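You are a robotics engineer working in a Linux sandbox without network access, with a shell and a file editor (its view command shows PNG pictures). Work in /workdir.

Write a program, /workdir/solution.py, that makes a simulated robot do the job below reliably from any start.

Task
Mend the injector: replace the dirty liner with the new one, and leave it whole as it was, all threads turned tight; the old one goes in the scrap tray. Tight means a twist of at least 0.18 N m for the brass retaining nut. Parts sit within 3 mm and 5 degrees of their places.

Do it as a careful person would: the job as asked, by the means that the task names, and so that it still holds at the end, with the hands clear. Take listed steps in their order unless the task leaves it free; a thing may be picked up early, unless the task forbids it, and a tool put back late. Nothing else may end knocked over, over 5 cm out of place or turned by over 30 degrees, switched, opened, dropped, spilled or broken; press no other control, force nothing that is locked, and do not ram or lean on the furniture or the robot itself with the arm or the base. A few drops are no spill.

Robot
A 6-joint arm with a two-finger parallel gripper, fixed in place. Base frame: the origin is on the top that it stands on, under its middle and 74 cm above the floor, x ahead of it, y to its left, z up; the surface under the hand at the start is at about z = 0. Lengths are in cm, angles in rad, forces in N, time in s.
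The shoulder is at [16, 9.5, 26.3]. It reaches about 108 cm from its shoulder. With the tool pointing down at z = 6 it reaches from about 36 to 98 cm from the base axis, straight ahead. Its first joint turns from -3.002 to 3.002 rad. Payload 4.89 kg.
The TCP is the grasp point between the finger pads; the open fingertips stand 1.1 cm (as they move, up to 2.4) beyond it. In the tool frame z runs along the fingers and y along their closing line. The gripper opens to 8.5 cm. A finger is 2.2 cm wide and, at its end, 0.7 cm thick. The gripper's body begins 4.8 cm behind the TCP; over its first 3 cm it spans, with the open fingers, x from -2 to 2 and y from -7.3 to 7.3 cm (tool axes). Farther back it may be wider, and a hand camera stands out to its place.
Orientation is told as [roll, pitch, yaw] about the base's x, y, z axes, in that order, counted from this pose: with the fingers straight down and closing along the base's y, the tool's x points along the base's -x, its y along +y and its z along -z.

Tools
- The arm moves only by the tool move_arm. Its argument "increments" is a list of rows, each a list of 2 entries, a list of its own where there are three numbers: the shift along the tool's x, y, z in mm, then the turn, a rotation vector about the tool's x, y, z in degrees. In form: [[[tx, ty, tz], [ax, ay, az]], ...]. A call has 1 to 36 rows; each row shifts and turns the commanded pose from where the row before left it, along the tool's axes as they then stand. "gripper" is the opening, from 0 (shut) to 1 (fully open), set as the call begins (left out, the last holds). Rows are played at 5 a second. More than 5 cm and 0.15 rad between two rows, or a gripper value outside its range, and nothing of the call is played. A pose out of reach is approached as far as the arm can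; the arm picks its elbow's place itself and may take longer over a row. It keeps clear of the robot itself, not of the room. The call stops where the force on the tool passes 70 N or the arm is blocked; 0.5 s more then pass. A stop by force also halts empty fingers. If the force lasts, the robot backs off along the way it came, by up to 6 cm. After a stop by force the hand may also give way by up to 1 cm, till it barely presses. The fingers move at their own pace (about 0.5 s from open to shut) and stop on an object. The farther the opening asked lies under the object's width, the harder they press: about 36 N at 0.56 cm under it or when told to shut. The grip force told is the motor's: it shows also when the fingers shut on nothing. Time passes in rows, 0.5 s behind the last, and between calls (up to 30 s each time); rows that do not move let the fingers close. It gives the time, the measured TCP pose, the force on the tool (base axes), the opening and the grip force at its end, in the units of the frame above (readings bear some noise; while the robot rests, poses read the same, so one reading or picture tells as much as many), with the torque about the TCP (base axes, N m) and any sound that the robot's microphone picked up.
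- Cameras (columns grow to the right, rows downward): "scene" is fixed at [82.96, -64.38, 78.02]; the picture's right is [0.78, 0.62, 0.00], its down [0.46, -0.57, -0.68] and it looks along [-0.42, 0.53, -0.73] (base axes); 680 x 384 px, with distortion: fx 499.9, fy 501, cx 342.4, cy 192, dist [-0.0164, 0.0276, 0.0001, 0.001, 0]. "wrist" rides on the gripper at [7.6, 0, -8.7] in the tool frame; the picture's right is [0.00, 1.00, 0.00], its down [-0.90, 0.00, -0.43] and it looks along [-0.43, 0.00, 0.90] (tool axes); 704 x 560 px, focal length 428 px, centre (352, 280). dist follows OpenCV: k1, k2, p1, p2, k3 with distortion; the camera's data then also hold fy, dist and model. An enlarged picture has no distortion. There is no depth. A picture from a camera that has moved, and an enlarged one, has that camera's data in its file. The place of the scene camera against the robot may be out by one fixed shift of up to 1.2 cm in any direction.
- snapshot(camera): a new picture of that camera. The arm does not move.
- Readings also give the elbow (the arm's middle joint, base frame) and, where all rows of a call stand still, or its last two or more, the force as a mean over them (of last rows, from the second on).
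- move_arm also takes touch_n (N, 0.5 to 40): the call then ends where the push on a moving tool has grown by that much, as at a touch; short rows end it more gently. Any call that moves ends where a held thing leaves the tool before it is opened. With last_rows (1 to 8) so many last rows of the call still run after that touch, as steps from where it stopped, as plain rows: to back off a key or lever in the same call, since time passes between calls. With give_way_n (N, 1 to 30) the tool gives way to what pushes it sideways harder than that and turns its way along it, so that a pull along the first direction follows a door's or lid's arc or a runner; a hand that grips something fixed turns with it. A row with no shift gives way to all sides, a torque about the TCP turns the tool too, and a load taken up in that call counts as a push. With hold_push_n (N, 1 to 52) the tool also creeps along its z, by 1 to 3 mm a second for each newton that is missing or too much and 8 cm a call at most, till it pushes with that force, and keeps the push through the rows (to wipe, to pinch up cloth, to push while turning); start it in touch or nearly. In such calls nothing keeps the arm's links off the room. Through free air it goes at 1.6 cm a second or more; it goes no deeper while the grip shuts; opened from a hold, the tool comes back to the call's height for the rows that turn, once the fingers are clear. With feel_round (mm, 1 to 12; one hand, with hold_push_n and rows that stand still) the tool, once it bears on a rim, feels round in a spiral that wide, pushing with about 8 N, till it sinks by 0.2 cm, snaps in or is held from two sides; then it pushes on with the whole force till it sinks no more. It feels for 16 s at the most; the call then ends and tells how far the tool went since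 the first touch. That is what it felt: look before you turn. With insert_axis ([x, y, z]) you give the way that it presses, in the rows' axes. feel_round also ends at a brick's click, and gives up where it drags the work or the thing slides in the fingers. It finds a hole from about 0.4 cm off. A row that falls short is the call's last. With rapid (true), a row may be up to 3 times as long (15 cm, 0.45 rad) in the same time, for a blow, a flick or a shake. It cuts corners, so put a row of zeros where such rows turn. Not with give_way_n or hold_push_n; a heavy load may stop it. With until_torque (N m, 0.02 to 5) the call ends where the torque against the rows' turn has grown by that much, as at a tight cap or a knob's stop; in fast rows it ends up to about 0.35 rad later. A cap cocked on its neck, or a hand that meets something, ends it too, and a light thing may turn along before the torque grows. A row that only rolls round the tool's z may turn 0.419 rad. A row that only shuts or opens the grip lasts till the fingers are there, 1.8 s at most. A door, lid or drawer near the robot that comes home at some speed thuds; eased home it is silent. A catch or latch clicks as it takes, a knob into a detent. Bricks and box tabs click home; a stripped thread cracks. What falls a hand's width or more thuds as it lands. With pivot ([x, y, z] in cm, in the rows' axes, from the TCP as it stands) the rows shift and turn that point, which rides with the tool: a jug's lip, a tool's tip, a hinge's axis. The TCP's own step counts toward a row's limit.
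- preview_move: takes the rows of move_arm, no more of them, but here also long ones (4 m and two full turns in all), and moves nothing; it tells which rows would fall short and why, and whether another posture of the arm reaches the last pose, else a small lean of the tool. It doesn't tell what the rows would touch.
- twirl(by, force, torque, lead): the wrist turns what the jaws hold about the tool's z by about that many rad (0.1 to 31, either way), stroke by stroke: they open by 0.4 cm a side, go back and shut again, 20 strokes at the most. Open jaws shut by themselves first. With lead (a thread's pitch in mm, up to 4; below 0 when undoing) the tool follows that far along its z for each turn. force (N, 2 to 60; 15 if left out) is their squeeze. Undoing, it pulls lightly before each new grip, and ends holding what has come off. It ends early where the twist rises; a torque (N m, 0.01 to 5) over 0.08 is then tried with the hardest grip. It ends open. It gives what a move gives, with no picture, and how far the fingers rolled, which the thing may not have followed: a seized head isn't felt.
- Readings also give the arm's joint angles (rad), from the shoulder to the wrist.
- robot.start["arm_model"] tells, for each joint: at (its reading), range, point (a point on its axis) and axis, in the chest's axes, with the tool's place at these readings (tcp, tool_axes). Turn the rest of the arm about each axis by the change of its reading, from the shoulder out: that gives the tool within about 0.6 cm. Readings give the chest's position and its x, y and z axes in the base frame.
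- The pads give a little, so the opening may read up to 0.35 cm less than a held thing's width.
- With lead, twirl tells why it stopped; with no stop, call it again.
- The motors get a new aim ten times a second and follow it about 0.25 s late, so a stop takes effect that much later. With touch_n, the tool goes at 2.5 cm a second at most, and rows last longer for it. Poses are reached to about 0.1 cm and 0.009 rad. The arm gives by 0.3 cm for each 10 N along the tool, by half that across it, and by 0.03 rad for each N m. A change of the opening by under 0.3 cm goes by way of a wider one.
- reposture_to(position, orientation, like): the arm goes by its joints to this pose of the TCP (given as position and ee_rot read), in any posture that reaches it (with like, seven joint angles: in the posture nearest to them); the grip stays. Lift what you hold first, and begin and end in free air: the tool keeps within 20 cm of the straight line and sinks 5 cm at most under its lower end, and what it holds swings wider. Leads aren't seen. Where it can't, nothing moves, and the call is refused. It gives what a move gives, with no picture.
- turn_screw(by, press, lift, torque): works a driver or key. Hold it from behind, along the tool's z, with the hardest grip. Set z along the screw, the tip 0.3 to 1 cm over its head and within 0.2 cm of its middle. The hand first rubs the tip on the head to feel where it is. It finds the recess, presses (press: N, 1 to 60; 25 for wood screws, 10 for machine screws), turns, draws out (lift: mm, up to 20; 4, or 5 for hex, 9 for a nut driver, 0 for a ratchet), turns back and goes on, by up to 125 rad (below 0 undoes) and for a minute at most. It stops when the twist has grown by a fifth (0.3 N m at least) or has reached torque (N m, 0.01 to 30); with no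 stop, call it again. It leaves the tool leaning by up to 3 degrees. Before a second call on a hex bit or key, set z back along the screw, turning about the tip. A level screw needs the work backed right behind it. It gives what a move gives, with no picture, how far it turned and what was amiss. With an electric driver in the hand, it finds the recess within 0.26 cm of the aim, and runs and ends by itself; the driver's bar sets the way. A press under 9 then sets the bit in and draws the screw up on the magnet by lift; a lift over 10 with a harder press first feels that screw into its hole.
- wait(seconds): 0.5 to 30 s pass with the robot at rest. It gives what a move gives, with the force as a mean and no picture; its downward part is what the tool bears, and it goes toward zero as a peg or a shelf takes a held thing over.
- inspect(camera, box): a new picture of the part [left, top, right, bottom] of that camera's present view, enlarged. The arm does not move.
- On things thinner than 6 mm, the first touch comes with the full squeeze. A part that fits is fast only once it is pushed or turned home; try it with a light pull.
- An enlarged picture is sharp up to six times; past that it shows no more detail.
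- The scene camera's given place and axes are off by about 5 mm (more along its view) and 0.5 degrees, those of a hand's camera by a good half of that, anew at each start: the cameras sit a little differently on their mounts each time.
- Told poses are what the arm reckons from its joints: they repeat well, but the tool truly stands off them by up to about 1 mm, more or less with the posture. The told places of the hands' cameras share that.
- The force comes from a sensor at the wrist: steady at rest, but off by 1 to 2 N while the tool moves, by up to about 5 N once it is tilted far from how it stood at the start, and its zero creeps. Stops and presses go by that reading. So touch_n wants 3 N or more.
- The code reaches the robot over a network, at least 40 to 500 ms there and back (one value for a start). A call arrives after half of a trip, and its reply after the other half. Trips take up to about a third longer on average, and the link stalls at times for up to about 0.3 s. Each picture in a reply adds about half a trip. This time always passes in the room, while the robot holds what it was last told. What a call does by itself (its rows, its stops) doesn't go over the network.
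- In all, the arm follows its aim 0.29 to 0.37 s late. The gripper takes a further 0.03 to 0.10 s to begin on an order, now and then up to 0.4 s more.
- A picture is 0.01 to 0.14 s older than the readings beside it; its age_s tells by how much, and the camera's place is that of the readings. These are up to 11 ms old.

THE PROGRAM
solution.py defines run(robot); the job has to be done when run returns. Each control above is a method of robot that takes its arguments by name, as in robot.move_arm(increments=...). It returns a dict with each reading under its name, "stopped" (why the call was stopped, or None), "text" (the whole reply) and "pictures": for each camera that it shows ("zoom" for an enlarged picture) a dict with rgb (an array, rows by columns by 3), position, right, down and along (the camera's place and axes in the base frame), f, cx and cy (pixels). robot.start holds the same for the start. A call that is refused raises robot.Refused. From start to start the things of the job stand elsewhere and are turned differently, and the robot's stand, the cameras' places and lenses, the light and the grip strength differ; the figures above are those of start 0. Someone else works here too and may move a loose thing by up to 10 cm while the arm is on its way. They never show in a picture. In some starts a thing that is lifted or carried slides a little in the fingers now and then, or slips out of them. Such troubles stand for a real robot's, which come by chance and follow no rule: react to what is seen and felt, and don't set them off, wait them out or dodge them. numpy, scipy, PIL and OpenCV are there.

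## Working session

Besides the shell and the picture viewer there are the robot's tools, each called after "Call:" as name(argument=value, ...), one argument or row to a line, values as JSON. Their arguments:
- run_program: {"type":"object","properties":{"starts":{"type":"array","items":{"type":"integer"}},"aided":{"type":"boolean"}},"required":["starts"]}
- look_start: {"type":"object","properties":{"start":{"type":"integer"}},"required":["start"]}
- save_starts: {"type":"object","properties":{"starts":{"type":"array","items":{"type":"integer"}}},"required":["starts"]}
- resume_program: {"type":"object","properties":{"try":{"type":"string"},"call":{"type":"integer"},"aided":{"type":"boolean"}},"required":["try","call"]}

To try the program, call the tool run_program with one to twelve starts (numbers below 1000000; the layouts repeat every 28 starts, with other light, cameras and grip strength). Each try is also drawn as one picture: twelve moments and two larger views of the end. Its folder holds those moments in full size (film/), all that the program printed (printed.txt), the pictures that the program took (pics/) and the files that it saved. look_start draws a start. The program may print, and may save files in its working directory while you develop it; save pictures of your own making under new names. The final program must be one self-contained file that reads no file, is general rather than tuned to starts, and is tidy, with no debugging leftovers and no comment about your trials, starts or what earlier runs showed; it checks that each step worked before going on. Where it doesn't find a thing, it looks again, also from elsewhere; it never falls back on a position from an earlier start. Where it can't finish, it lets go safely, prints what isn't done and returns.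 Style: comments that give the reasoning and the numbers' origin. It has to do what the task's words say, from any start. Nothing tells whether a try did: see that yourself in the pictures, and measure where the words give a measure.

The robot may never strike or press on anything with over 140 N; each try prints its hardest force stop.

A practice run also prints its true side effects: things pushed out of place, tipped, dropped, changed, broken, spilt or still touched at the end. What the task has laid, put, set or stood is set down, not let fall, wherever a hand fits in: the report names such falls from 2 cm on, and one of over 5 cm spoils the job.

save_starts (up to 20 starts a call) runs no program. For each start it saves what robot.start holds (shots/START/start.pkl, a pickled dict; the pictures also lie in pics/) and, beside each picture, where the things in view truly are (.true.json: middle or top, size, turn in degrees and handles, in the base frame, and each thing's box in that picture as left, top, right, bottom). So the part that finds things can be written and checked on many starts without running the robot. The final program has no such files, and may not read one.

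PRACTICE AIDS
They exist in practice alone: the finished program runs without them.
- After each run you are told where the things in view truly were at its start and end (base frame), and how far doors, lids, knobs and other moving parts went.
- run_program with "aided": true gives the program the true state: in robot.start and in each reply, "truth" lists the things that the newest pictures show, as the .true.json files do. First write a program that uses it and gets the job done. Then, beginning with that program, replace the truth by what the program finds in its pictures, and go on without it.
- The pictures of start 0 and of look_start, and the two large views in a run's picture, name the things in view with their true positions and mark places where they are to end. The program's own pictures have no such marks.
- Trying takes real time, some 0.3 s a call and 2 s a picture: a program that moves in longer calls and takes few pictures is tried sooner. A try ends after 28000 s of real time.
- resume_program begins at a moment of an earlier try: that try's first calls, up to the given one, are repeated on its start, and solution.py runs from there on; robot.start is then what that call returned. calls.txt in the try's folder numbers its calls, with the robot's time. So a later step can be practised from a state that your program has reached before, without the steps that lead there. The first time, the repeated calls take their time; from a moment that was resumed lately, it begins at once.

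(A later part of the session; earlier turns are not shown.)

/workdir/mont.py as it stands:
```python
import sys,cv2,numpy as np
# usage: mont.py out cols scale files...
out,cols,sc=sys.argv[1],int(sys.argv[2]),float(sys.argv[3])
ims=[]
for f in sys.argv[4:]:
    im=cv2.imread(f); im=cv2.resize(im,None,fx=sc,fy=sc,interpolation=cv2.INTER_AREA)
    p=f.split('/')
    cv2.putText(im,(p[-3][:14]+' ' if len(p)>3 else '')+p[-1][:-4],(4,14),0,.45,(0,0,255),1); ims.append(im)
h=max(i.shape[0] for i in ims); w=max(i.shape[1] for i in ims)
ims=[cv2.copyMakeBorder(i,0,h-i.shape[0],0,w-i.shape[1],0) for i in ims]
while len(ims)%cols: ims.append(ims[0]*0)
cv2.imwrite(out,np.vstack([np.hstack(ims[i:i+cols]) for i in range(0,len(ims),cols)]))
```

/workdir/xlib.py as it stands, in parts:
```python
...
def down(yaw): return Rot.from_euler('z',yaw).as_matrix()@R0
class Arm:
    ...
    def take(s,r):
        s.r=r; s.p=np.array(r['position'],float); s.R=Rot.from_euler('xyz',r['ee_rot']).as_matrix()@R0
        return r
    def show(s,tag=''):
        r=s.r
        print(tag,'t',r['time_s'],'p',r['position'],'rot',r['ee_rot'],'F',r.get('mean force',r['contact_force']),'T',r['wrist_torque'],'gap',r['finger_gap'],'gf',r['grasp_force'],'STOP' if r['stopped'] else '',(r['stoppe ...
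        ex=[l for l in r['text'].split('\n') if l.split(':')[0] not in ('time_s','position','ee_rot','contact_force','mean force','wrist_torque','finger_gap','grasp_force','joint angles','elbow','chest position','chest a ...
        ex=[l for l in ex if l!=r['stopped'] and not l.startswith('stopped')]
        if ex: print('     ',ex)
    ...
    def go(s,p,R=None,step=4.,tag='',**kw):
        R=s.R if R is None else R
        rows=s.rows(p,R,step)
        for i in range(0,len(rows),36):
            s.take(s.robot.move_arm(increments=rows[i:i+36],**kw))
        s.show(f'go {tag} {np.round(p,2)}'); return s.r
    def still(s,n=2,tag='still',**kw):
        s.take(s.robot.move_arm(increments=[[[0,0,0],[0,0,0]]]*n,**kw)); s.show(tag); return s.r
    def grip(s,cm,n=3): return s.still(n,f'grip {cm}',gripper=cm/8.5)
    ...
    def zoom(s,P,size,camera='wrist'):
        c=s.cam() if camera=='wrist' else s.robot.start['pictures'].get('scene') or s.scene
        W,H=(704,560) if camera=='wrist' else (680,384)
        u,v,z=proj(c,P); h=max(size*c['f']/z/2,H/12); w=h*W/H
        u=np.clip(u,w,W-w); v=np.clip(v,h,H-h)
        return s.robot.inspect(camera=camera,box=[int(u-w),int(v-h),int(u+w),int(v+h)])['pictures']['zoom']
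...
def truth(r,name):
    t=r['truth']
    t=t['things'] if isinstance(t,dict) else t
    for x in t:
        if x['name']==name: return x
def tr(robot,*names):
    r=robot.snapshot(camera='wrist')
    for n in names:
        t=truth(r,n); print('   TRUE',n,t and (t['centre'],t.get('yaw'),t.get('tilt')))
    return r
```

```bash
cd /workdir; P=runs/007_start0/pics; python3 mont.py my/m.jpg 3 .7 $P/079_zoom.png $P/083_zoom.png $P/098_zoom.png $P/102_zoom.png $P/105_zoom.png $P/109_zoom.png
```

```text
(no output)
```

View /workdir/my/m.jpg

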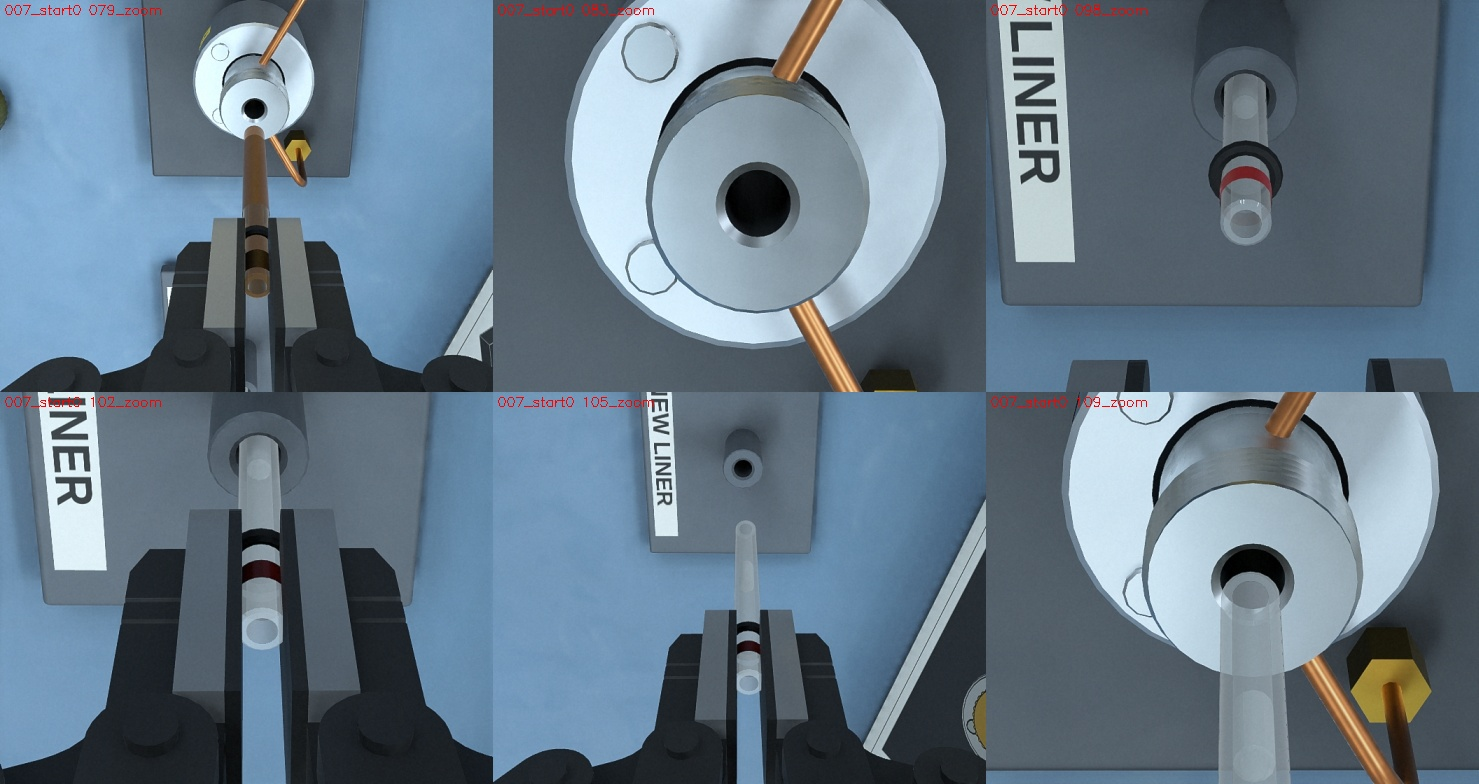

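```bash
cd /workdir; tail -1 runs/007_start0/calls.txt; cat > e5.py <<'E'
def run(robot):
    a=Arm(robot); a.scene=robot.snapshot(camera='scene')['pictures']['scene']
    I=np.array([48.9,-19,0.]); L=np.array([67,-19.4,0]); T=np.array([32.1,-19.4,.4])
    N=np.array([52,-33,0.]); H=np.array([44.1,-32.9,0.])
    a.go(I+[0,0,17],step=.2,touch_n=3); a.go(I+[0,0,12.2],step=.4,touch_n=5); a.go(I+[0,0,11.2],step=.1,touch_n=4)
    a.still(2); tr(robot,'new liner'); a.grip(2.5); a.go(I+[0,0,17]); a.zoom(I+[0,0,9],4); tr(robot,'new liner')
    a.go(H+[0,0,17],down(0),gripper=3.5/8.5); a.go(H+[0,0,3.45],down(0)); a.go(H+[0,0,3.45],down(0)); a.grip(1.4)
    a.go(H+[0,0,16]); a.go(I+[0,0,15],down(0)); a.go(I+[0,0,14.3],down(0)); a.zoom(I+[0,0,11],5)
    a.go(I+[0,0,11.8],step=.15,touch_n=4); a.still(2); a.grip(3.5);tr(robot,'septum head')
    a.go(I+[0,0,18]); a.go(N+[0,0,18],down(0),gripper=5.5/8.5); a.go(N+[0,0,2.6],down(0)); a.go(N+[0,0,2.6],down(0)); a.grip(3.2)
    a.go(N+[0,0,17]); a.go(I+[0,0,17],down(0)); a.go(I+[0,0,15.8],down(0)); a.zoom(I+[0,0,13],5)
    a.go(I+[0,0,13],step=.2,touch_n=4); a.go(I+[0,0,11],step=.15,touch_n=4); a.still(2); tr(robot,'brass retaining nut','septum head')
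    a.zoom(I+[0,0,10],6,'scene')
E
cat xlib.py e5.py > solution.py
```

```text
95 211.3 s snapshot
```

Call:
resume_program(
  try="007_start0",
  call=95,
  aided=true,
)

```text
start 0: the program ran to its end; ended at 257 s after 36 calls; force stops 0; side effects: inj nut is still touched; inj liner old was dropped, not set down; picture: runs/008_start0/film.png
truly, at the start (base frame, cm): new liner middle [67.0, -19.4, 4.9], turned 0.0 degrees; septum head middle [49.0, -19.0, 10.6], turned 0.0 degrees; green septum cap middle [49.0, -19.0, 12.3], turned 0.0 degrees; brass retaining nut middle [49.0, -19.0, 9.1], turned 0.0 degrees; inj scrap top [32.1, -19.4, 0.4], turned 10.0 degrees; injector stand middle [49.0, -19.0, 4.4], turned 0.0 degrees; scrap tray middle [32.1, -19.4, 1.2], turned 10.0 degrees; liner board middle [67.0, -20.0, 2.2], turned 0.0 degrees; injector leaflet middle [68.6, 2.7, 13.3], turned -16.0 degrees; teal t-shirt middle [30.9, 10.8, 5.4], its own corners (two of the hem, then the upper outer ends) [[22.7, 13.8, 0.6], [26.1, 12.0, 0.5], [23.2, 6.0, 3.0], [23.5, 6.1, 0.5]], the middle of its top edge [33.4, 11.2, 9.6], 11% lying open; white laundry tub middle [32.0, 11.0, 3.8], turned 0.0 degrees
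truly, at the end (base frame, cm): septum head middle [48.9, -19.0, 10.6], turned 1.0 degrees; green septum cap middle [48.9, -19.0, 12.3], turned 1.0 degrees; brass retaining nut middle [48.9, -19.0, 9.7], turned -5.0 degrees; dirty liner middle [33.3, -16.6, 2.1], turned -175.0 degrees; inj scrap top [32.1, -19.4, 0.4], turned 10.0 degrees; injector stand middle [48.9, -19.0, 4.4], turned 0.0 degrees; scrap tray middle [32.1, -19.4, 1.2], turned 10.0 degrees; liner board middle [67.0, -20.0, 2.2], turned 0.0 degrees; injector leaflet middle [68.6, 2.7, 13.3], turned -16.0 degrees; teal t-shirt middle [30.9, 10.8, 5.4], its own corners (two of the hem, then the upper outer ends) [[22.7, 13.8, 0.6], [26.1, 12.0, 0.5], [23.2, 6.0, 3.0], [23.5, 6.1, 0.5]], the middle of its top edge [33.4, 11.2, 9.6], 11% lying open; white laundry tub middle [32.0, 11.0, 3.8], turned 0.0 degrees
   15. ] t 231.2 p [48.85, -19.04, 14.93] rot [-0.005, 0.002, 0.002] F [-0.1, -0.5, -0.4] T [0.06, -0.03, 0.0] gap 1.82 gf 20.5  
go  [ 48.9 -19.   14.3] t 232.1 p [48.94, -18.96, 14.29] rot [0.003, -0.005, 0.002] F [-0.2, -0.1, 0.1] T [0.01, -0.03, 0.03] gap 1.82 gf 20.3  
go  [ 48.9 -19.   11.8] t 235.9 p [48.93, -18.98, 12.23] rot [0.001, -0.005, 0.002] F [0.2, 0.0, 1.0] T [-0.01, 0.02, 0.04] gap 1.82 gf 20.5 STOP stopped in row 16: the force on the tool changed by as much as was ask
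still t 237.0 p [48.93, -18.98, 12.23] rot [0.001, -0.005, 0.002] F [0.08, -0.06, 0.88] T [-0.02, 0.0, 0.04] gap 1.82 gf 20.0  
grip 3.5 t 238.5 p [48.93, -18.97, 12.23] rot [0.001, -0.005, 0.002] F [0.05, -0.06, 0.77] T [0.02, 0.0, 0.02] gap 3.53 gf 0.2  
   TRUE septum head ([48.9, -18.9, 10.6], 1.0, 0)
go  [ 48.9 -19.   18. ] t 239.7 p [48.9, -19.06, 18.03] rot [0.002, -0.007, 0.002] F [0.1, -0.1, -0.2] T [0.01, 0.01, -0.01] gap 3.53 gf 0.2  
go  [ 52. -33.  18.] t 241.3 p [51.93, -32.99, 17.98] rot [-0.002, 0.002, -0.007] F [0.1, 0.1, 0.1] T [-0.02, 0.02, 0.01] gap 5.51 gf 0.0  
go  [ 52.  -33.    2.6] t 242.8 p [51.96, -32.92, 2.58] rot [0.0, 0.003, 0.003] F [0.0, -0.3, 0.8] T [0.04, 0.0, 0.03] gap 5.51 gf 0.0  
go  [ 52.  -33.    2.6] t 243.7 p [52.04, -33.02, 2.59] rot [-0.002, 0.001, 0.001] F [0.2, 0.0, 0.6] T [-0.01, 0.03, 0.03] gap 5.51 gf 0.1  
grip 3.2 t 245.2 p [52.04, -33.03, 2.6] rot [0.004, -0.003, 0.001] F [0.36, -0.31, 0.17] T [0.01, 0.05, 0.02] gap 3.6 gf 20.7  
go  [ 52. -33.  17.] t 246.7 p [51.98, -32.97, 16.99] rot [0.004, -0.003, 0.001] F [0.3, -0.2, -0.5] T [0.03, 0.05, 0.0] gap 3.6 gf 21.2  
go  [ 48.9 -19.   17. ] t 248.2 p [48.92, -19.01, 16.98] rot [-0.001, 0.002, 0.004] F [-0.1, -0.7, -0.3] T [0.1, -0.03, 0.02] gap 3.6 gf 21.1  
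go  [ 48.9 -19.   15.8] t 249.1 p [48.88, -18.98, 15.83] rot [0.0, 0.001, -0.005] F [0.2, -0.1, -0.4] T [0.01, 0.02, 0.03] gap 3.6 gf 20.9  
go  [ 48.9 -19.   13. ] t 252.9 p [48.91, -19.03, 12.93] rot [0.0, 0.001, -0.005] F [-0.1, 0.0, -0.5] T [-0.01, -0.01, 0.02] gap 3.6 gf 21.0  
go  [ 48.9 -19.   11. ] t 255.8 p [48.94, -19.0, 11.56] rot [0.0, 0.001, -0.005] F [0.5, 0.4, 0.2] T [0.0, -0.01, 0.03] gap 3.6 gf 21.3 STOP stopped in row 11: the force on the tool changed by as much as was ask
still t 256.9 p [48.94, -19.0, 11.56] rot [0.0, 0.001, -0.005] F [0.53, 0.31, -0.02] T [0.02, -0.01, 0.03] gap 3.6 gf 21.0  
   TRUE brass retaining nut ([48.9, -19.0, 9.7], -5.0, 0)
   TRUE septum head ([48.9, -19.0, 10.6], 1.0, 0)
```

```bash
cd /workdir; ls runs/008*/pics/*.png; head -16 runs/008*/printed.txt | cut -c1-170; tail -1 runs/008*/calls.txt
```

```text
runs/008_start0/pics/112_wrist.png
runs/008_start0/pics/113_scene.png
runs/008_start0/pics/118_wrist.png
runs/008_start0/pics/122_zoom.png
runs/008_start0/pics/123_wrist.png
runs/008_start0/pics/131_zoom.png
runs/008_start0/pics/136_wrist.png
runs/008_start0/pics/146_zoom.png
runs/008_start0/pics/150_wrist.png
runs/008_start0/pics/151_zoom.png
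go  [ 48.9 -19.   17. ] t 212.9 p [48.94, -18.99, 17.61] rot [-0.002, 0.004, -0.005] F [0.5, -0.2, -0.1] T [0.02, 0.06, 0.01] gap 0.63 gf 34.2 STOP stopped in row 5: the 
go  [ 48.9 -19.   12.2] t 216.4 p [48.92, -18.99, 12.21] rot [-0.002, 0.004, -0.005] F [0.1, -0.4, 0.7] T [0.05, 0.02, 0.03] gap 0.63 gf 34.6  
go  [ 48.9 -19.   11.2] t 218.8 p [48.94, -19.0, 11.63] rot [-0.002, 0.004, -0.005] F [0.1, -0.2, 0.7] T [0.02, 0.0, 0.03] gap 0.63 gf 34.1 STOP stopped in row 9: the for
still t 219.8 p [48.94, -19.0, 11.63] rot [-0.002, 0.004, -0.005] F [0.0, -0.26, 0.73] T [0.03, 0.0, 0.02] gap 0.63 gf 35.0  
   TRUE new liner ([48.9, -19.0, 6.5], -1.0, 0)
grip 2.5 t 221.5 p [48.94, -19.0, 11.62] rot [-0.002, 0.004, -0.005] F [0.17, -0.28, 0.53] T [0.08, 0.05, 0.02] gap 2.48 gf 0.1  
go  [ 48.9 -19.   17. ] t 222.6 p [48.87, -18.97, 17.0] rot [-0.002, 0.002, -0.005] F [0.3, 0.0, 0.1] T [0.01, 0.05, 0.0] gap 2.48 gf 0.1  
   TRUE new liner ([48.9, -19.0, 6.5], -1.0, 0)
go  [ 44.1 -32.9  17. ] t 224.3 p [44.04, -33.01, 16.97] rot [0.007, -0.002, 0.003] F [0.5, -0.1, 0.4] T [0.01, 0.08, 0.0] gap 3.46 gf 0.0  
go  [ 44.1  -32.9    3.45] t 225.8 p [44.12, -32.94, 3.45] rot [-0.003, 0.005, 0.003] F [-0.2, -0.3, 0.6] T [0.04, -0.03, 0.04] gap 3.46 gf 0.0  
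go  [ 44.1  -32.9    3.45] t 226.7 p [44.11, -32.95, 3.45] rot [0.002, -0.002, -0.005] F [-0.3, -0.4, 0.1] T [0.05, -0.05, 0.04] gap 3.46 gf 0.0  
grip 1.4 t 228.2 p [44.14, -32.81, 3.42] rot [0.0, -0.002, -0.005] F [-0.04, -0.62, 0.3] T [0.06, -0.03, 0.03] gap 1.82 gf 20.4  
go  [ 44.1 -32.9  16. ] t 229.7 p [44.09, -32.89, 16.12] rot [0.002, -0.002, -0.005] F [0.2, 0.0, -0.5] T [0.01, 0.03, 0.0] gap 1.82 gf 20.9  
go  [ 48.9 -19.   15. ] t 231.2 p [48.85, -19.04, 14.93] rot [-0.005, 0.002, 0.002] F [-0.1, -0.5, -0.4] T [0.06, -0.03, 0.0] gap 1.82 gf 20.5  
go  [ 48.9 -19.   14.3] t 232.1 p [48.94, -18.96, 14.29] rot [0.003, -0.005, 0.002] F [-0.2, -0.1, 0.1] T [0.01, -0.03, 0.03] gap 1.82 gf 20.3  
go  [ 48.9 -19.   11.8] t 235.9 p [48.93, -18.98, 12.23] rot [0.001, -0.005, 0.002] F [0.2, 0.0, 1.0] T [-0.01, 0.02, 0.04] gap 1.82 gf 20.5 STOP stopped in row 16: the f
131 257.1 s inspect
```

```bash
cd /workdir; cat > e6.py <<'E'
def run(robot):
    a=Arm(robot); a.scene=robot.snapshot(camera='scene')['pictures']['scene']
    K="joints allow a turn about the tool's z of"
    def roll(ang,lead=0,per=.14,**kw):
        n=int(np.ceil(abs(ang)/per)); 
        rows=[[[0,0,lead*ang/n/6.283],[0,0,float(np.degrees(ang/n))]]]*n
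        for i in range(0,n,36):
            a.take(robot.move_arm(increments=rows[i:i+36],**kw))
            if a.r['stopped']: break
        a.show(f'roll {ang:.2f} j6 {a.r["joint angles"][-1]}')
    a.still(2); print(a.r[K])
    try: roll(-1.2,0.3,.4)
    except robot.Refused as e: print('REF',e)
    roll(-(a.r['joint angles'][-1]+2.8),0,.4)
    tr(robot,'brass retaining nut')
    a.go(a.p-[0,0,.1]); a.still(2)
    for k in range(6):
        roll(5.0,2,until_torque=.08); st=a.r['stopped']; tr(robot,'brass retaining nut','injector stand','septum head')
        if st: break
        a.grip(4.4,2); roll(-5.0,0,.4); a.grip(3.2,2)
    a.still(2)
    for k in range(14):
        roll(.06,0,.02); 
        if k==7: a.grip(2.8)
        if k%4==3: tr(robot,'brass retaining nut','injector stand','septum head')
    a.grip(5); tr(robot,'brass retaining nut','injector stand','septum head'); a.go(a.p+[0,0,8])
E
cat xlib.py e6.py > solution.py
```

```text
(no output)
```

Call:
resume_program(
  try="008_start0",
  call=131,
  aided=true,
)

```text
start 0: the program ran to its end; ended at 370 s after 59 calls; force stops 0; side effects: inj liner old was dropped, not set down; picture: runs/009_start0/film.png
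truly, at the start (base frame, cm): new liner middle [67.0, -19.4, 4.9], turned 0.0 degrees; septum head middle [49.0, -19.0, 10.6], turned 0.0 degrees; green septum cap middle [49.0, -19.0, 12.3], turned 0.0 degrees; brass retaining nut middle [49.0, -19.0, 9.1], turned 0.0 degrees; inj scrap top [32.1, -19.4, 0.4], turned 10.0 degrees; injector stand middle [49.0, -19.0, 4.4], turned 0.0 degrees; scrap tray middle [32.1, -19.4, 1.2], turned 10.0 degrees; liner board middle [67.0, -20.0, 2.2], turned 0.0 degrees; injector leaflet middle [68.6, 2.7, 13.3], turned -16.0 degrees; teal t-shirt middle [30.9, 10.8, 5.4], its own corners (two of the hem, then the upper outer ends) [[22.7, 13.8, 0.6], [26.1, 12.0, 0.5], [23.2, 6.0, 3.0], [23.5, 6.1, 0.5]], the middle of its top edge [33.4, 11.2, 9.6], 11% lying open; white laundry tub middle [32.0, 11.0, 3.8], turned 0.0 degrees
truly, at the end (base frame, cm): septum head middle [48.9, -18.9, 10.6], turned 1.0 degrees; green septum cap middle [48.9, -18.9, 12.3], turned 1.0 degrees; brass retaining nut middle [53.3, -31.3, 0.8], turned -58.0 degrees; dirty liner middle [33.3, -16.6, 2.1], turned -175.0 degrees; injector stand middle [48.9, -19.0, 4.4], turned 0.0 degrees; liner board middle [67.0, -20.0, 2.2], turned 0.0 degrees; scrap tray middle [32.1, -19.4, 1.2], turned 10.0 degrees; injector leaflet middle [68.6, 2.7, 13.3], turned -16.0 degrees
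rot [-0.002, 0.0, 1.691] F [0.2, -0.3, 0.1] T [0.04, 0.02, 0.0] gap 3.23 gf 0.0  
   TRUE brass retaining nut ([53.3, -31.3, 0.8], -58.0, 0)
   TRUE injector stand ([48.9, -19.0, 4.4], 0.0, 0)
   TRUE septum head ([48.9, -18.9, 10.6], 1.0, 0)
roll 0.06 j6 -2.496 t 354.2 p [51.92, -32.98, 10.93] rot [-0.002, 0.0, 1.632] F [0.2, -0.2, 0.4] T [0.02, 0.03, 0.02] gap 3.23 gf 0.1  
roll 0.06 j6 -2.433 t 355.4 p [51.93, -32.98, 10.93] rot [-0.002, 0.0, 1.569] F [0.3, 0.0, 0.2] T [0.0, 0.03, 0.01] gap 3.23 gf 0.1  
roll 0.06 j6 -2.372 t 356.8 p [51.93, -32.98, 10.92] rot [-0.002, 0.0, 1.508] F [0.0, 0.1, 0.1] T [-0.03, 0.0, 0.02] gap 3.23 gf 0.1  
roll 0.06 j6 -2.314 t 358.1 p [51.93, -32.99, 10.92] rot [-0.002, 0.0, 1.45] F [0.2, 0.1, 0.4] T [-0.02, 0.02, 0.02] gap 3.23 gf 0.0  
grip 2.8 t 359.6 p [51.92, -32.99, 11.03] rot [-0.002, 0.0, 1.45] F [-0.03, 0.08, -0.01] T [-0.02, -0.03, 0.01] gap 2.77 gf 0.1  
   TRUE brass retaining nut ([53.3, -31.3, 0.8], -58.0, 0)
   TRUE injector stand ([48.9, -19.0, 4.4], 0.0, 0)
   TRUE septum head ([48.9, -18.9, 10.6], 1.0, 0)
roll 0.06 j6 -2.253 t 361.0 p [51.91, -32.99, 11.02] rot [-0.002, 0.0, 1.391] F [0.1, -0.4, 0.3] T [0.03, 0.03, 0.02] gap 2.77 gf 0.2  
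roll 0.06 j6 -2.19 t 362.2 p [51.92, -32.99, 11.02] rot [-0.002, -0.002, 1.327] F [0.5, 0.0, 0.3] T [-0.01, 0.08, 0.01] gap 2.77 gf 0.0  
roll 0.06 j6 -2.135 t 363.6 p [51.91, -32.99, 11.01] rot [-0.002, -0.002, 1.272] F [0.3, 0.1, 0.0] T [-0.03, 0.04, 0.02] gap 2.77 gf 0.1  
roll 0.06 j6 -2.07 t 364.9 p [51.96, -32.96, 11.01] rot [-0.002, -0.002, 1.208] F [0.0, -0.3, -0.1] T [0.04, -0.01, 0.01] gap 2.77 gf 0.2  
   TRUE brass retaining nut ([53.3, -31.3, 0.8], -58.0, 0)
   TRUE injector stand ([48.9, -19.0, 4.4], 0.0, 0)
   TRUE septum head ([48.9, -18.9, 10.6], 1.0, 0)
roll 0.06 j6 -2.012 t 366.3 p [51.96, -32.96, 11.0] rot [-0.002, -0.002, 1.151] F [0.3, -0.1, 0.3] T [0.0, 0.05, 0.02] gap 2.77 gf 0.0  
roll 0.06 j6 -1.95 t 367.6 p [51.96, -32.97, 11.0] rot [-0.002, -0.001, 1.087] F [0.3, -0.2, 0.4] T [0.03, 0.04, 0.01] gap 2.77 gf 0.0  
grip 5 t 369.1 p [51.96, -32.97, 10.99] rot [-0.002, -0.001, 1.087] F [0.21, -0.17, 0.32] T [0.04, 0.02, 0.02] gap 5.05 gf 0.0  
   TRUE brass retaining nut ([53.3, -31.3, 0.8], -58.0, 0)
   TRUE injector stand ([48.9, -19.0, 4.4], 0.0, 0)
   TRUE septum head ([48.9, -18.9, 10.6], 1.0, 0)
go  [ 51.96 -32.97  18.99] t 370.5 p [52.02, -33.03, 18.98] rot [-0.004, -0.001, 1.087] F [0.3, -0.2, -0.1] T [0.02, 0.05, -0.01] gap 5.05 gf 0.0
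```

```bash
cd /workdir; head -42 runs/009*/printed.txt | cut -c1-170; tail -1 runs/009*/calls.txt
```

```text
still t 258.1 p [51.98, -33.0, 11.12] rot [0.0, 0.002, 0.002] F [0.06, -0.14, 0.22] T [-0.01, -0.04, 0.02] gap 3.23 gf 0.0  
[3.84, -2.094]
roll -1.20 j6 -2.063 t 259.3 p [51.98, -33.01, 11.11] rot [0.0, 0.002, 1.201] F [0.2, 0.2, 0.4] T [-0.04, 0.02, 0.03] gap 3.23 gf 0.0  
roll -0.74 j6 -2.798 t 260.5 p [51.98, -33.01, 11.11] rot [0.002, 0.002, 1.937] F [-0.1, 0.1, 0.2] T [-0.02, 0.0, 0.03] gap 3.23 gf 0.1  
   TRUE brass retaining nut ([53.3, -31.3, 0.8], -58.0, 0)
go  [ 51.98 -33.01  11.01] t 261.6 p [51.96, -33.0, 10.98] rot [0.002, 0.0, 1.937] F [0.1, -0.3, 0.5] T [0.03, 0.02, 0.03] gap 3.23 gf 0.0  
still t 262.6 p [51.96, -33.0, 10.98] rot [0.002, 0.0, 1.937] F [0.26, -0.34, 0.5] T [0.06, 0.03, 0.03] gap 3.23 gf 0.1  
roll 5.00 j6 2.206 t 270.5 p [51.93, -32.98, 10.94] rot [-0.003, 0.002, -3.07] F [0.3, 0.1, 0.5] T [-0.02, 0.03, 0.02] gap 3.23 gf 0.1  
   TRUE brass retaining nut ([53.3, -31.3, 0.8], -58.0, 0)
   TRUE injector stand ([48.9, -19.0, 4.4], 0.0, 0)
   TRUE septum head ([48.9, -18.9, 10.6], 1.0, 0)
grip 4.4 t 271.9 p [51.93, -32.99, 10.94] rot [-0.003, 0.002, -3.069] F [0.24, 0.16, 0.48] T [-0.02, 0.04, 0.02] gap 4.46 gf 0.0  
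roll -5.00 j6 -2.8 t 275.2 p [51.94, -32.99, 10.94] rot [0.0, -0.002, 1.938] F [0.0, -0.3, 0.2] T [0.02, 0.0, 0.02] gap 4.46 gf 0.1  
grip 3.2 t 276.6 p [51.94, -33.02, 11.03] rot [0.0, -0.002, 1.936] F [0.26, -0.31, 0.26] T [0.06, 0.03, 0.01] gap 3.23 gf 0.1  
roll 5.00 j6 2.21 t 284.4 p [52.01, -33.03, 10.99] rot [-0.003, -0.001, -3.072] F [0.0, -0.4, 0.6] T [0.03, 0.0, 0.01] gap 3.23 gf 0.1  
   TRUE brass retaining nut ([53.3, -31.3, 0.8], -58.0, 0)
   TRUE injector stand ([48.9, -19.0, 4.4], 0.0, 0)
   TRUE septum head ([48.9, -18.9, 10.6], 1.0, 0)
grip 4.4 t 285.9 p [52.01, -33.03, 10.98] rot [-0.003, -0.001, -3.07] F [-0.07, -0.45, 0.55] T [0.04, 0.0, 0.01] gap 4.46 gf 0.0  
roll -5.00 j6 -2.801 t 289.2 p [51.99, -33.01, 10.97] rot [-0.002, 0.0, 1.939] F [0.4, -0.2, 0.0] T [0.02, 0.06, 0.01] gap 4.46 gf 0.2  
grip 3.2 t 290.5 p [51.99, -33.01, 10.97] rot [-0.003, 0.0, 1.937] F [0.17, -0.21, 0.12] T [0.0, 0.06, 0.02] gap 3.23 gf 0.0  
roll 5.00 j6 2.208 t 298.4 p [51.96, -33.0, 10.96] rot [0.0, -0.004, -3.068] F [-0.2, 0.0, 0.3] T [-0.01, -0.03, 0.02] gap 3.23 gf 0.1  
   TRUE brass retaining nut ([53.3, -31.3, 0.8], -58.0, 0)
   TRUE injector stand ([48.9, -19.0, 4.4], 0.0, 0)
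   TRUE septum head ([48.9, -18.9, 10.6], 1.0, 0)
grip 4.4 t 300.2 p [51.96, -33.0, 10.96] rot [0.0, -0.004, -3.066] F [-0.13, -0.31, 0.11] T [0.02, 0.02, 0.01] gap 4.46 gf 0.1  
roll -5.00 j6 -2.798 t 303.5 p [51.96, -33.0, 10.97] rot [-0.002, 0.002, 1.935] F [0.1, 0.2, 0.3] T [-0.05, 0.02, 0.02] gap 4.46 gf 0.1  
grip 3.2 t 304.8 p [51.96, -33.0, 10.97] rot [-0.002, 0.002, 1.934] F [-0.14, 0.02, 0.3] T [-0.03, 0.0, 0.02] gap 3.23 gf 0.0  
roll 5.00 j6 2.206 t 312.7 p [51.97, -33.06, 11.0] rot [-0.006, 0.0, -3.07] F [-0.3, -0.5, 0.0] T [0.05, -0.03, 0.01] gap 3.23 gf 0.0  
   TRUE brass retaining nut ([53.3, -31.3, 0.8], -58.0, 0)
   TRUE injector stand ([48.9, -19.0, 4.4], 0.0, 0)
   TRUE septum head ([48.9, -18.9, 10.6], 1.0, 0)
grip 4.4 t 314.1 p [51.9, -32.96, 10.99] rot [-0.006, 0.0, -3.069] F [-0.08, -0.21, 0.06] T [0.03, -0.02, 0.02] gap 4.46 gf 0.0  
roll -5.00 j6 -2.794 t 317.4 p [51.98, -32.99, 10.96] rot [0.0, 0.002, 1.934] F [-0.4, -0.3, 0.3] T [0.04, -0.06, 0.02] gap 4.46 gf 0.1  
grip 3.2 t 318.7 p [51.98, -32.99, 10.96] rot [0.0, 0.002, 1.932] F [-0.13, -0.4, 0.15] T [0.07, -0.02, 0.01] gap 3.23 gf 0.1  
roll 5.00 j6 2.21 t 326.6 p [51.97, -33.02, 10.99] rot [-0.004, -0.003, -3.07] F [0.2, -0.2, 0.4] T [0.02, 0.03, 0.01] gap 3.23 gf 0.0  
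   TRUE brass retaining nut ([53.3, -31.3, 0.8], -58.0, 0)
   TRUE injector stand ([48.9, -19.0, 4.4], 0.0, 0)
   TRUE septum head ([48.9, -18.9, 10.6], 1.0, 0)
grip 4.4 t 328.0 p [51.98, -33.02, 10.98] rot [-0.004, -0.003, -3.07] F [0.14, -0.36, 0.12] T [0.05, 0.05, 0.0] gap 4.46 gf 0.2  
roll -5.00 j6 -2.794 t 331.3 p [51.95, -32.98, 10.96] rot [0.002, -0.003, 1.932] F [0.2, -0.2, 0.5] T [0.02, 0.04, 0.01] gap 4.46 gf 0.2  
grip 3.2 t 332.6 p [51.95, -32.98, 10.96] rot [0.002, -0.003, 1.932] F [0.31, -0.09, 0.19] T [-0.01, 0.03, 0.01] gap 3.23 gf 0.1  
190 370.5 s move_arm
```

```bash
cd /workdir; ls runs; sed -n 120,133p runs/009*/calls.txt; echo; sed -n 120,131p runs/008*/calls.txt; ls runs/009*/film runs/009*/pics | head -40
```

```text
003_start0
004_start0
005_start0
006_start0
007_start0
008_start0
009_start0
120 242.8 s move_arm
121 243.7 s move_arm
122 245.2 s move_arm
123 246.7 s move_arm
124 247.5 s move_arm
125 248.4 s move_arm
126 248.4 s inspect
127 252.2 s move_arm
128 255.5 s move_arm
129 256.6 s move_arm
130 256.7 s snapshot
131 256.8 s inspect
132 256.9 s snapshot
133 258.1 s move_arm

120 242.8 s move_arm
121 243.7 s move_arm
122 245.2 s move_arm
123 246.7 s move_arm
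124 248.2 s move_arm
125 249.1 s move_arm
126 249.2 s inspect
127 252.9 s move_arm
128 255.8 s move_arm
129 256.9 s move_arm
130 257.0 s snapshot
131 257.1 s inspect
runs/009_start0/film:
00_211s.png
01_223s.png
02_236s.png
03_248s.png
04_257s.png
05_271s.png
06_286s.png
07_303s.png
08_327s.png
09_345s.png
10_364s.png
11_370s.png

runs/009_start0/pics:
153_zoom.json
153_zoom.png
154_scene.json
154_scene.png
158_wrist.json
158_wrist.png
163_wrist.json
163_wrist.png
168_wrist.json
168_wrist.png
174_wrist.json
174_wrist.png
180_wrist.json
180_wrist.png
186_wrist.json
186_wrist.png
191_wrist.json
191_wrist.png
201_wrist.json
201_wrist.png
207_wrist.json
207_wrist.png
213_wrist.json
213_wrist.png
217_wrist.json
```

```bash
cd /workdir; cat > e6.py <<'E'
def run(robot):
    a=Arm(robot); a.scene=robot.snapshot(camera='scene')['pictures']['scene']
    I=np.array([48.9,-19,0.]); N=np.array([53.3,-31.3,0])
    def roll(ang,lead=0,per=.14,**kw):
        n=int(np.ceil(abs(ang)/per)); 
        rows=[[[0,0,lead*ang/n/6.283],[0,0,float(np.degrees(ang/n))]]]*n
        for i in range(0,n,36):
            a.take(robot.move_arm(increments=rows[i:i+36],**kw))
            if a.r['stopped']: break
        r=a.r; print(f'roll {ang:.2f} j6',r["joint angles"][-1],r['position'],r['contact_force'],r['wrist_torque'][2],r['finger_gap'],r['grasp_force'],r['stopped'])
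    def T():
        r=robot.snapshot(camera='wrist'); print('  TRUE',[(t['centre'],t['yaw'],t['tilt']) for t in (truth(r,'brass retaining nut'),truth(r,'injector stand')) if t])
    a.go(N+[0,0,10],down(0),gripper=5.5/8.5); a.go(N+[0,0,2.6],down(0)); a.go(N+[0,0,2.6],down(0)); a.grip(3.2)
    a.go(N+[0,0,17]); a.go(I+[0,0,17],down(0)); a.go(I+[0,0,15.8],down(0))
    if a.r['finger_gap']<3.4: return
    a.go(I+[0,0,11],step=.25,touch_n=4); a.still(2); T()
    if a.p[2]>11.8: return
    roll(-(a.r['joint angles'][-1]+2.8),0,.4); T()
    a.go(a.p-[0,0,.08])
    for k in range(6):
        roll(5.0,2,.35 if k<3 else .14,until_torque=.08); st=a.r['stopped']; T()
        if st: break
        a.grip(4.4,1); roll(-5.0,0,.4); a.grip(3.2,1)
    a.still(2)
    for k in range(14):
        roll(.06,0,.03)
        if k==7: a.grip(2.8)
        if k%4==3: T()
    a.grip(5); T(); a.go(a.p+[0,0,8])
E
cat xlib.py e6.py > solution.py
```

```text
(no output)
```

Call:
resume_program(
  try="009_start0",
  call=131,
  aided=true,
)

```text
start 0: the program ran to its end; ended at 340 s after 53 calls; force stops 0; side effects: inj liner old was dropped, not set down; picture: runs/010_start0/film.png
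truly, at the start (base frame, cm): new liner middle [67.0, -19.4, 4.9], turned 0.0 degrees; septum head middle [49.0, -19.0, 10.6], turned 0.0 degrees; green septum cap middle [49.0, -19.0, 12.3], turned 0.0 degrees; brass retaining nut middle [49.0, -19.0, 9.1], turned 0.0 degrees; inj scrap top [32.1, -19.4, 0.4], turned 10.0 degrees; injector stand middle [49.0, -19.0, 4.4], turned 0.0 degrees; scrap tray middle [32.1, -19.4, 1.2], turned 10.0 degrees; liner board middle [67.0, -20.0, 2.2], turned 0.0 degrees; injector leaflet middle [68.6, 2.7, 13.3], turned -16.0 degrees; teal t-shirt middle [30.9, 10.8, 5.4], its own corners (two of the hem, then the upper outer ends) [[22.7, 13.8, 0.6], [26.1, 12.0, 0.5], [23.2, 6.0, 3.0], [23.5, 6.1, 0.5]], the middle of its top edge [33.4, 11.2, 9.6], 11% lying open; white laundry tub middle [32.0, 11.0, 3.8], turned 0.0 degrees
truly, at the end (base frame, cm): septum head middle [48.8, -18.9, 10.6], turned 2.0 degrees; green septum cap middle [48.8, -18.9, 12.3], turned 2.0 degrees; brass retaining nut middle [48.9, -18.9, 9.1], turned -73.0 degrees; dirty liner middle [33.3, -16.6, 2.1], turned -175.0 degrees; inj scrap top [32.1, -19.4, 0.4], turned 10.0 degrees; injector stand middle [48.9, -18.9, 4.4], turned 3.0 degrees; scrap tray middle [32.1, -19.4, 1.2], turned 10.0 degrees; liner board middle [67.0, -20.0, 2.2], turned 0.0 degrees; injector leaflet middle [68.6, 2.7, 13.3], turned -16.0 degrees; teal t-shirt middle [30.9, 10.8, 5.4], its own corners (two of the hem, then the upper outer ends) [[22.7, 13.8, 0.6], [26.1, 12.0, 0.5], [23.2, 6.0, 3.0], [23.5, 6.1, 0.5]], the middle of its top edge [33.4, 11.2, 9.6], 11% lying open; white laundry tub middle [32.0, 11.0, 3.8], turned 0.0 degrees
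 4.4 t 305.4 p [48.93, -19.06, 10.99] rot [0.002, -0.004, -2.903] F [-0.06, 0.73, 0.15] T [-0.03, 0.01, 0.01] gap 4.46 gf 0.1  
roll -5.00 j6 -2.812 [48.95, -19.07, 10.98] [-0.1, -0.2, 0.6] 0.01 4.46 0.1 None
grip 3.2 t 310.0 p [48.93, -19.03, 10.99] rot [-0.002, 0.005, 2.098] F [0.67, -0.48, 0.68] T [-0.1, 0.14, 0.03] gap 3.6 gf 21.1  
roll 5.00 j6 1.299 [48.91, -18.9, 10.86] [-1.7, -2.0, 0.0] -0.04 3.6 20.6 stopped in row 31: the torque grew by the amount asked; the commanded pose is now the measured one
  TRUE [([48.9, -18.9, 9.1], -54.0, 0), ([48.9, -18.9, 4.4], 4.0, 0)]
still t 320.0 p [48.91, -18.9, 10.86] rot [-0.002, 0.004, -1.999] F [-2.09, -1.79, 0.33] T [-0.14, -0.07, -0.02] gap 3.6 gf 20.4  
roll 0.06 j6 1.344 [48.91, -18.9, 10.86] [-3.1, -2.3, 0.4] 0.13 3.6 20.5 None
roll 0.06 j6 1.405 [48.93, -18.87, 10.86] [-2.9, -1.9, 0.2] 0.15 3.6 20.4 None
roll 0.06 j6 1.464 [48.94, -18.85, 10.86] [0.1, -0.3, 0.4] 0.18 3.6 20.2 None
roll 0.06 j6 1.527 [48.94, -18.86, 10.86] [-0.2, -0.6, 0.2] 0.13 3.56 19.0 None
  TRUE [([48.9, -18.9, 9.1], -60.0, 0), ([48.9, -18.9, 4.4], 4.0, 0)]
roll 0.06 j6 1.59 [48.95, -18.86, 10.86] [-0.1, -0.4, 0.2] 0.06 3.53 18.7 None
roll 0.06 j6 1.646 [48.96, -18.86, 10.86] [0.5, -0.6, 0.3] 0.14 3.46 16.6 None
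roll 0.06 j6 1.703 [48.96, -18.85, 10.86] [0.4, 0.0, -0.1] 0.27 3.46 17.0 None
roll 0.06 j6 1.759 [48.97, -18.84, 10.86] [0.5, -0.2, 0.5] 0.35 3.46 17.4 None
grip 2.8 t 330.2 p [48.97, -18.84, 10.86] rot [0.0, 0.005, -2.47] F [-0.04, -0.19, 0.87] T [0.2, 0.22, 0.19] gap 3.46 gf 34.7  
  TRUE [([48.9, -18.9, 9.1], -65.0, 0), ([48.9, -18.9, 4.4], 4.0, 0)]
roll 0.06 j6 1.813 [48.98, -18.84, 10.86] [0.8, -1.2, 0.3] 0.45 3.46 35.1 None
roll 0.06 j6 1.873 [48.97, -18.83, 10.86] [0.2, -0.6, 0.0] 0.68 3.46 35.0 None
roll 0.06 j6 1.932 [48.98, -18.82, 10.85] [-0.5, -0.6, 0.2] 0.67 3.53 36.3 None
roll 0.06 j6 1.993 [48.97, -18.84, 10.85] [0.2, -0.4, 0.2] 0.54 3.56 35.7 None
  TRUE [([48.9, -18.9, 9.1], -73.0, 0), ([48.9, -18.9, 4.4], 3.0, 0)]
roll 0.06 j6 2.054 [48.98, -18.84, 10.84] [0.2, -0.3, 0.3] 0.47 3.56 36.1 None
roll 0.06 j6 2.119 [48.99, -18.85, 10.84] [1.9, -2.6, 0.2] 0.42 3.6 35.5 None
grip 5 t 338.5 p [48.93, -18.78, 10.84] rot [-0.005, 0.005, -2.834] F [0.65, -0.49, 0.02] T [0.02, 0.09, 0.01] gap 5.05 gf 0.1  
  TRUE [([48.9, -18.9, 9.1], -73.0, 0), ([48.9, -18.9, 4.4], 3.0, 0)]
go  [ 48.93 -18.78  18.84] t 339.7 p [48.96, -18.83, 18.86] rot [-0.004, 0.005, -2.834] F [0.0, -0.2, 0.0] T [0.02, 0.0, 0.01] gap 5.05 gf 0.0
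```

```bash
cd /workdir; head -40 runs/010*/printed.txt | grep -v '^grip 4.4' | cut -c1-150; tail -1 runs/010*/calls.txt
```

```text
go  [ 53.3 -31.3  10. ] t 258.5 p [53.31, -31.26, 9.95] rot [0.0, 0.002, -0.007] F [0.1, -0.2, 0.3] T [0.02, 0.0, 0.03] gap 5.51 gf 0.0  
go  [ 53.3 -31.3   2.6] t 259.6 p [53.3, -31.27, 2.6] rot [0.003, -0.003, 0.003] F [0.1, 0.2, 0.4] T [-0.04, 0.01, 0.03] gap 5.51 gf 0.0  
go  [ 53.3 -31.3   2.6] t 260.5 p [53.3, -31.27, 2.62] rot [-0.003, 0.002, 0.004] F [0.0, 0.2, 0.3] T [-0.05, 0.0, 0.02] gap 5.51 gf 0.1  
grip 3.2 t 262.2 p [53.35, -31.33, 2.64] rot [-0.003, 0.002, 0.002] F [0.09, -0.03, 0.61] T [0.02, 0.02, 0.02] gap 3.6 gf 21.4  
go  [ 53.3 -31.3  17. ] t 263.7 p [53.23, -31.3, 16.94] rot [-0.003, 0.002, 0.002] F [0.1, -0.4, -0.8] T [0.03, 0.01, 0.0] gap 3.6 gf 20.8  
go  [ 48.9 -19.   17. ] t 265.2 p [48.9, -18.94, 16.99] rot [0.003, -0.003, 0.002] F [0.3, -0.5, -0.8] T [0.09, 0.04, 0.01] gap 3.6 gf 21.8  
go  [ 48.9 -19.   15.8] t 266.1 p [48.87, -19.04, 15.87] rot [-0.002, 0.003, -0.007] F [0.4, -0.3, -0.7] T [0.04, 0.05, 0.03] gap 3.6 gf 21.3  
go  [ 48.9 -19.   11. ] t 270.6 p [48.92, -19.01, 11.53] rot [0.0, 0.003, -0.007] F [0.3, 0.0, 0.9] T [0.11, 0.03, 0.02] gap 3.6 gf 20.7 STOP stopped 
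still t 271.7 p [48.92, -19.01, 11.53] rot [0.002, 0.003, -0.007] F [0.22, -0.08, 0.76] T [0.13, 0.02, 0.03] gap 3.6 gf 21.0  
  TRUE [([48.9, -19.0, 9.7], -58.0, 0), ([48.9, -19.0, 4.4], 0.0, 0)]
roll -2.10 j6 -2.8 [48.94, -19.05, 11.55] [1.2, 0.0, 0.1] -0.24 3.56 19.7 None
  TRUE [([48.9, -18.9, 9.7], -51.0, 0), ([48.9, -18.9, 4.4], 4.0, 0)]
go  [ 48.94 -19.05  11.47] t 275.4 p [48.94, -19.05, 11.55] rot [0.0, 0.004, 2.092] F [-0.1, 0.5, 3.2] T [0.03, -0.01, -0.2] gap 3.56 gf 19.3  
roll 5.00 j6 2.192 [48.89, -18.94, 11.38] [1.1, 4.2, 0.9] 0.06 3.46 17.1 None
  TRUE [([48.9, -18.9, 9.5], 29.0, 0), ([48.9, -18.9, 4.4], 4.0, 0)]
roll -5.00 j6 -2.801 [48.88, -19.06, 11.26] [0.2, -0.4, 0.2] 0.01 4.46 0.1 None
grip 3.2 t 287.3 p [48.92, -19.03, 11.31] rot [0.004, 0.005, 2.098] F [0.73, 0.2, 0.13] T [0.01, 0.02, 0.01] gap 3.6 gf 20.3  
roll 5.00 j6 2.201 [49.0, -18.93, 11.12] [0.9, 3.1, 0.5] 0.04 3.6 21.2 None
  TRUE [([48.9, -18.9, 9.4], 103.0, 0), ([48.9, -18.9, 4.4], 4.0, 0)]
roll -5.00 j6 -2.808 [48.91, -19.08, 11.11] [0.1, -0.1, 0.2] 0.01 4.46 0.2 None
grip 3.2 t 298.1 p [48.96, -19.05, 11.12] rot [-0.002, 0.003, 2.1] F [0.77, 0.08, 0.5] T [0.06, 0.05, 0.01] gap 3.53 gf 17.1  
roll 5.00 j6 2.192 [48.93, -18.93, 10.98] [0.5, 3.8, 0.5] 0.04 3.46 15.9 None
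  TRUE [([48.9, -18.9, 9.2], 179.0, 0), ([48.9, -18.9, 4.4], 4.0, 0)]
roll -5.00 j6 -2.812 [48.95, -19.07, 10.98] [-0.1, -0.2, 0.6] 0.01 4.46 0.1 None
grip 3.2 t 310.0 p [48.93, -19.03, 10.99] rot [-0.002, 0.005, 2.098] F [0.67, -0.48, 0.68] T [-0.1, 0.14, 0.03] gap 3.6 gf 21.1  
roll 5.00 j6 1.299 [48.91, -18.9, 10.86] [-1.7, -2.0, 0.0] -0.04 3.6 20.6 stopped in row 31: the torque grew by the amount asked; the commanded pose i
  TRUE [([48.9, -18.9, 9.1], -54.0, 0), ([48.9, -18.9, 4.4], 4.0, 0)]
still t 320.0 p [48.91, -18.9, 10.86] rot [-0.002, 0.004, -1.999] F [-2.09, -1.79, 0.33] T [-0.14, -0.07, -0.02] gap 3.6 gf 20.4  
roll 0.06 j6 1.344 [48.91, -18.9, 10.86] [-3.1, -2.3, 0.4] 0.13 3.6 20.5 None
roll 0.06 j6 1.405 [48.93, -18.87, 10.86] [-2.9, -1.9, 0.2] 0.15 3.6 20.4 None
roll 0.06 j6 1.464 [48.94, -18.85, 10.86] [0.1, -0.3, 0.4] 0.18 3.6 20.2 None
roll 0.06 j6 1.527 [48.94, -18.86, 10.86] [-0.2, -0.6, 0.2] 0.13 3.56 19.0 None
  TRUE [([48.9, -18.9, 9.1], -60.0, 0), ([48.9, -18.9, 4.4], 4.0, 0)]
roll 0.06 j6 1.59 [48.95, -18.86, 10.86] [-0.1, -0.4, 0.2] 0.06 3.53 18.7 None
roll 0.06 j6 1.646 [48.96, -18.86, 10.86] [0.5, -0.6, 0.3] 0.14 3.46 16.6 None
roll 0.06 j6 1.703 [48.96, -18.85, 10.86] [0.4, 0.0, -0.1] 0.27 3.46 17.0 None
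roll 0.06 j6 1.759 [48.97, -18.84, 10.86] [0.5, -0.2, 0.5] 0.35 3.46 17.4 None
184 339.7 s move_arm
```

```bash
cd /workdir; cat > pics.py <<'E'
import json,cv2,numpy as np,glob
def load(path):
    if not path.endswith('.png'): path=glob.glob(path+'*.png')[0]
    d=json.load(open(path[:-4]+'.json'))
    for k in ('position','right','down','along'): d[k]=np.array(d[k],float)
    d['rgb']=cv2.imread(path)[:,:,::-1].copy(); return d
def rect(p,c,z,half,res):
    g=np.arange(-half,half,res); X,Y=np.meshgrid(c[0]+g,c[1]-g)
    d=np.stack([X,Y,X*0+z],-1)-p['position']; w=d@p['along']
    return cv2.remap(p['rgb'],(p['cx']+p['f']*(d@p['right'])/w).astype('f4'),(p['cy']+p['f']*(d@p['down'])/w).astype('f4'),1)
E
cat > t1.py <<'E'
from pics import *
def zof(p,u,v,y):
    d=p['along']+p['right']*(u-p['cx'])/p['f']+p['down']*(v-p['cy'])/p['f']; return (p['position']+d*(y-p['position'][1])/d[1]).round(3)
p=load('runs/004_start0/pics/021')
col=p['rgb'][:,360].astype(int)
for v in list(range(355,392,3))+list(range(398,440,3))+list(range(468,486,2)): print(v,col[v],zof(p,360,v,-19.4-.315)[2],end=' | ')
print()
for v in (374,415,300):
    row=p['rgb'][v].astype(int); g=np.abs(np.diff(row,axis=0)).sum(1); 
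    print(v,[(u,int(g[u])) for u in range(320,410) if g[u]>25 and g[u]>=g[u-1] and g[u]>g[u+1]], 23.4/p['f'])
ims=[rect(load('runs/006_start0/pics/042'),(52,-33),1.6,2.5,.01),rect(load('runs/006_start0/pics/060'),(44.1,-33),4,2.5,.01),rect(load('runs/007_start0/pics/083'),(48.9,-19),8.8,2.5,.01),
rect(load('runs/008_start0/pics/122'),(48.9,-19),8.9,2.5,.01)]
cv2.imwrite('my/m.jpg',np.hstack(ims)[:,:,::-1])
E
python3 t1.py
```

```text
355 [136 151 158] 7.129 | 358 [137 152 160] 7.172 | 361 [64 74 78] 7.215 | 364 [21 27 30] 7.257 | 367 [19 24 28] 7.3 | 370 [33 38 43] 7.343 | 373 [31 37 39] 7.385 | 376 [58 64 68] 7.428 | 379 [137 149 157] 7.471 | 382 [129 142 150] 7.513 | 385 [137 152 161] 7.556 | 388 [137 151 159] 7.599 | 391 [136 150 158] 7.641 | 398 [138 153 161] 7.741 | 401 [140 152 160] 7.783 | 404 [104  42  47] 7.826 | 407 [121  37  39] 7.868 | 410 [121  38  39] 7.911 | 413 [123  39  39] 7.954 | 416 [124  38  39] 7.996 | 419 [123  39  42] 8.039 | 422 [118  36  38] 8.081 | 425 [124  41  40] 8.124 | 428 [123  39  42] 8.166 | 431 [144 119 125] 8.208 | 434 [137 148 156] 8.251 | 437 [138 150 157] 8.293 | 468 [155 171 178] 8.731 | 470 [151 169 175] 8.759 | 472 [152 168 176] 8.788 | 474 [167 186 197] 8.816 | 476 [165 184 193] 8.844 | 478 [153 170 178] 8.872 | 480 [150 166 172] 8.9 | 482 [165 180 188] 8.929 | 484 [167 184 192] 8.957 | 
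374 [(322, 83), (324, 92), (328, 53), (397, 80)] 0.014145810663764961
415 [(320, 158), (329, 48), (331, 179), (340, 48), (387, 107), (402, 216)] 0.014145810663764961
300 [(327, 150), (339, 176), (348, 78), (376, 42), (384, 264)] 0.014145810663764961
```

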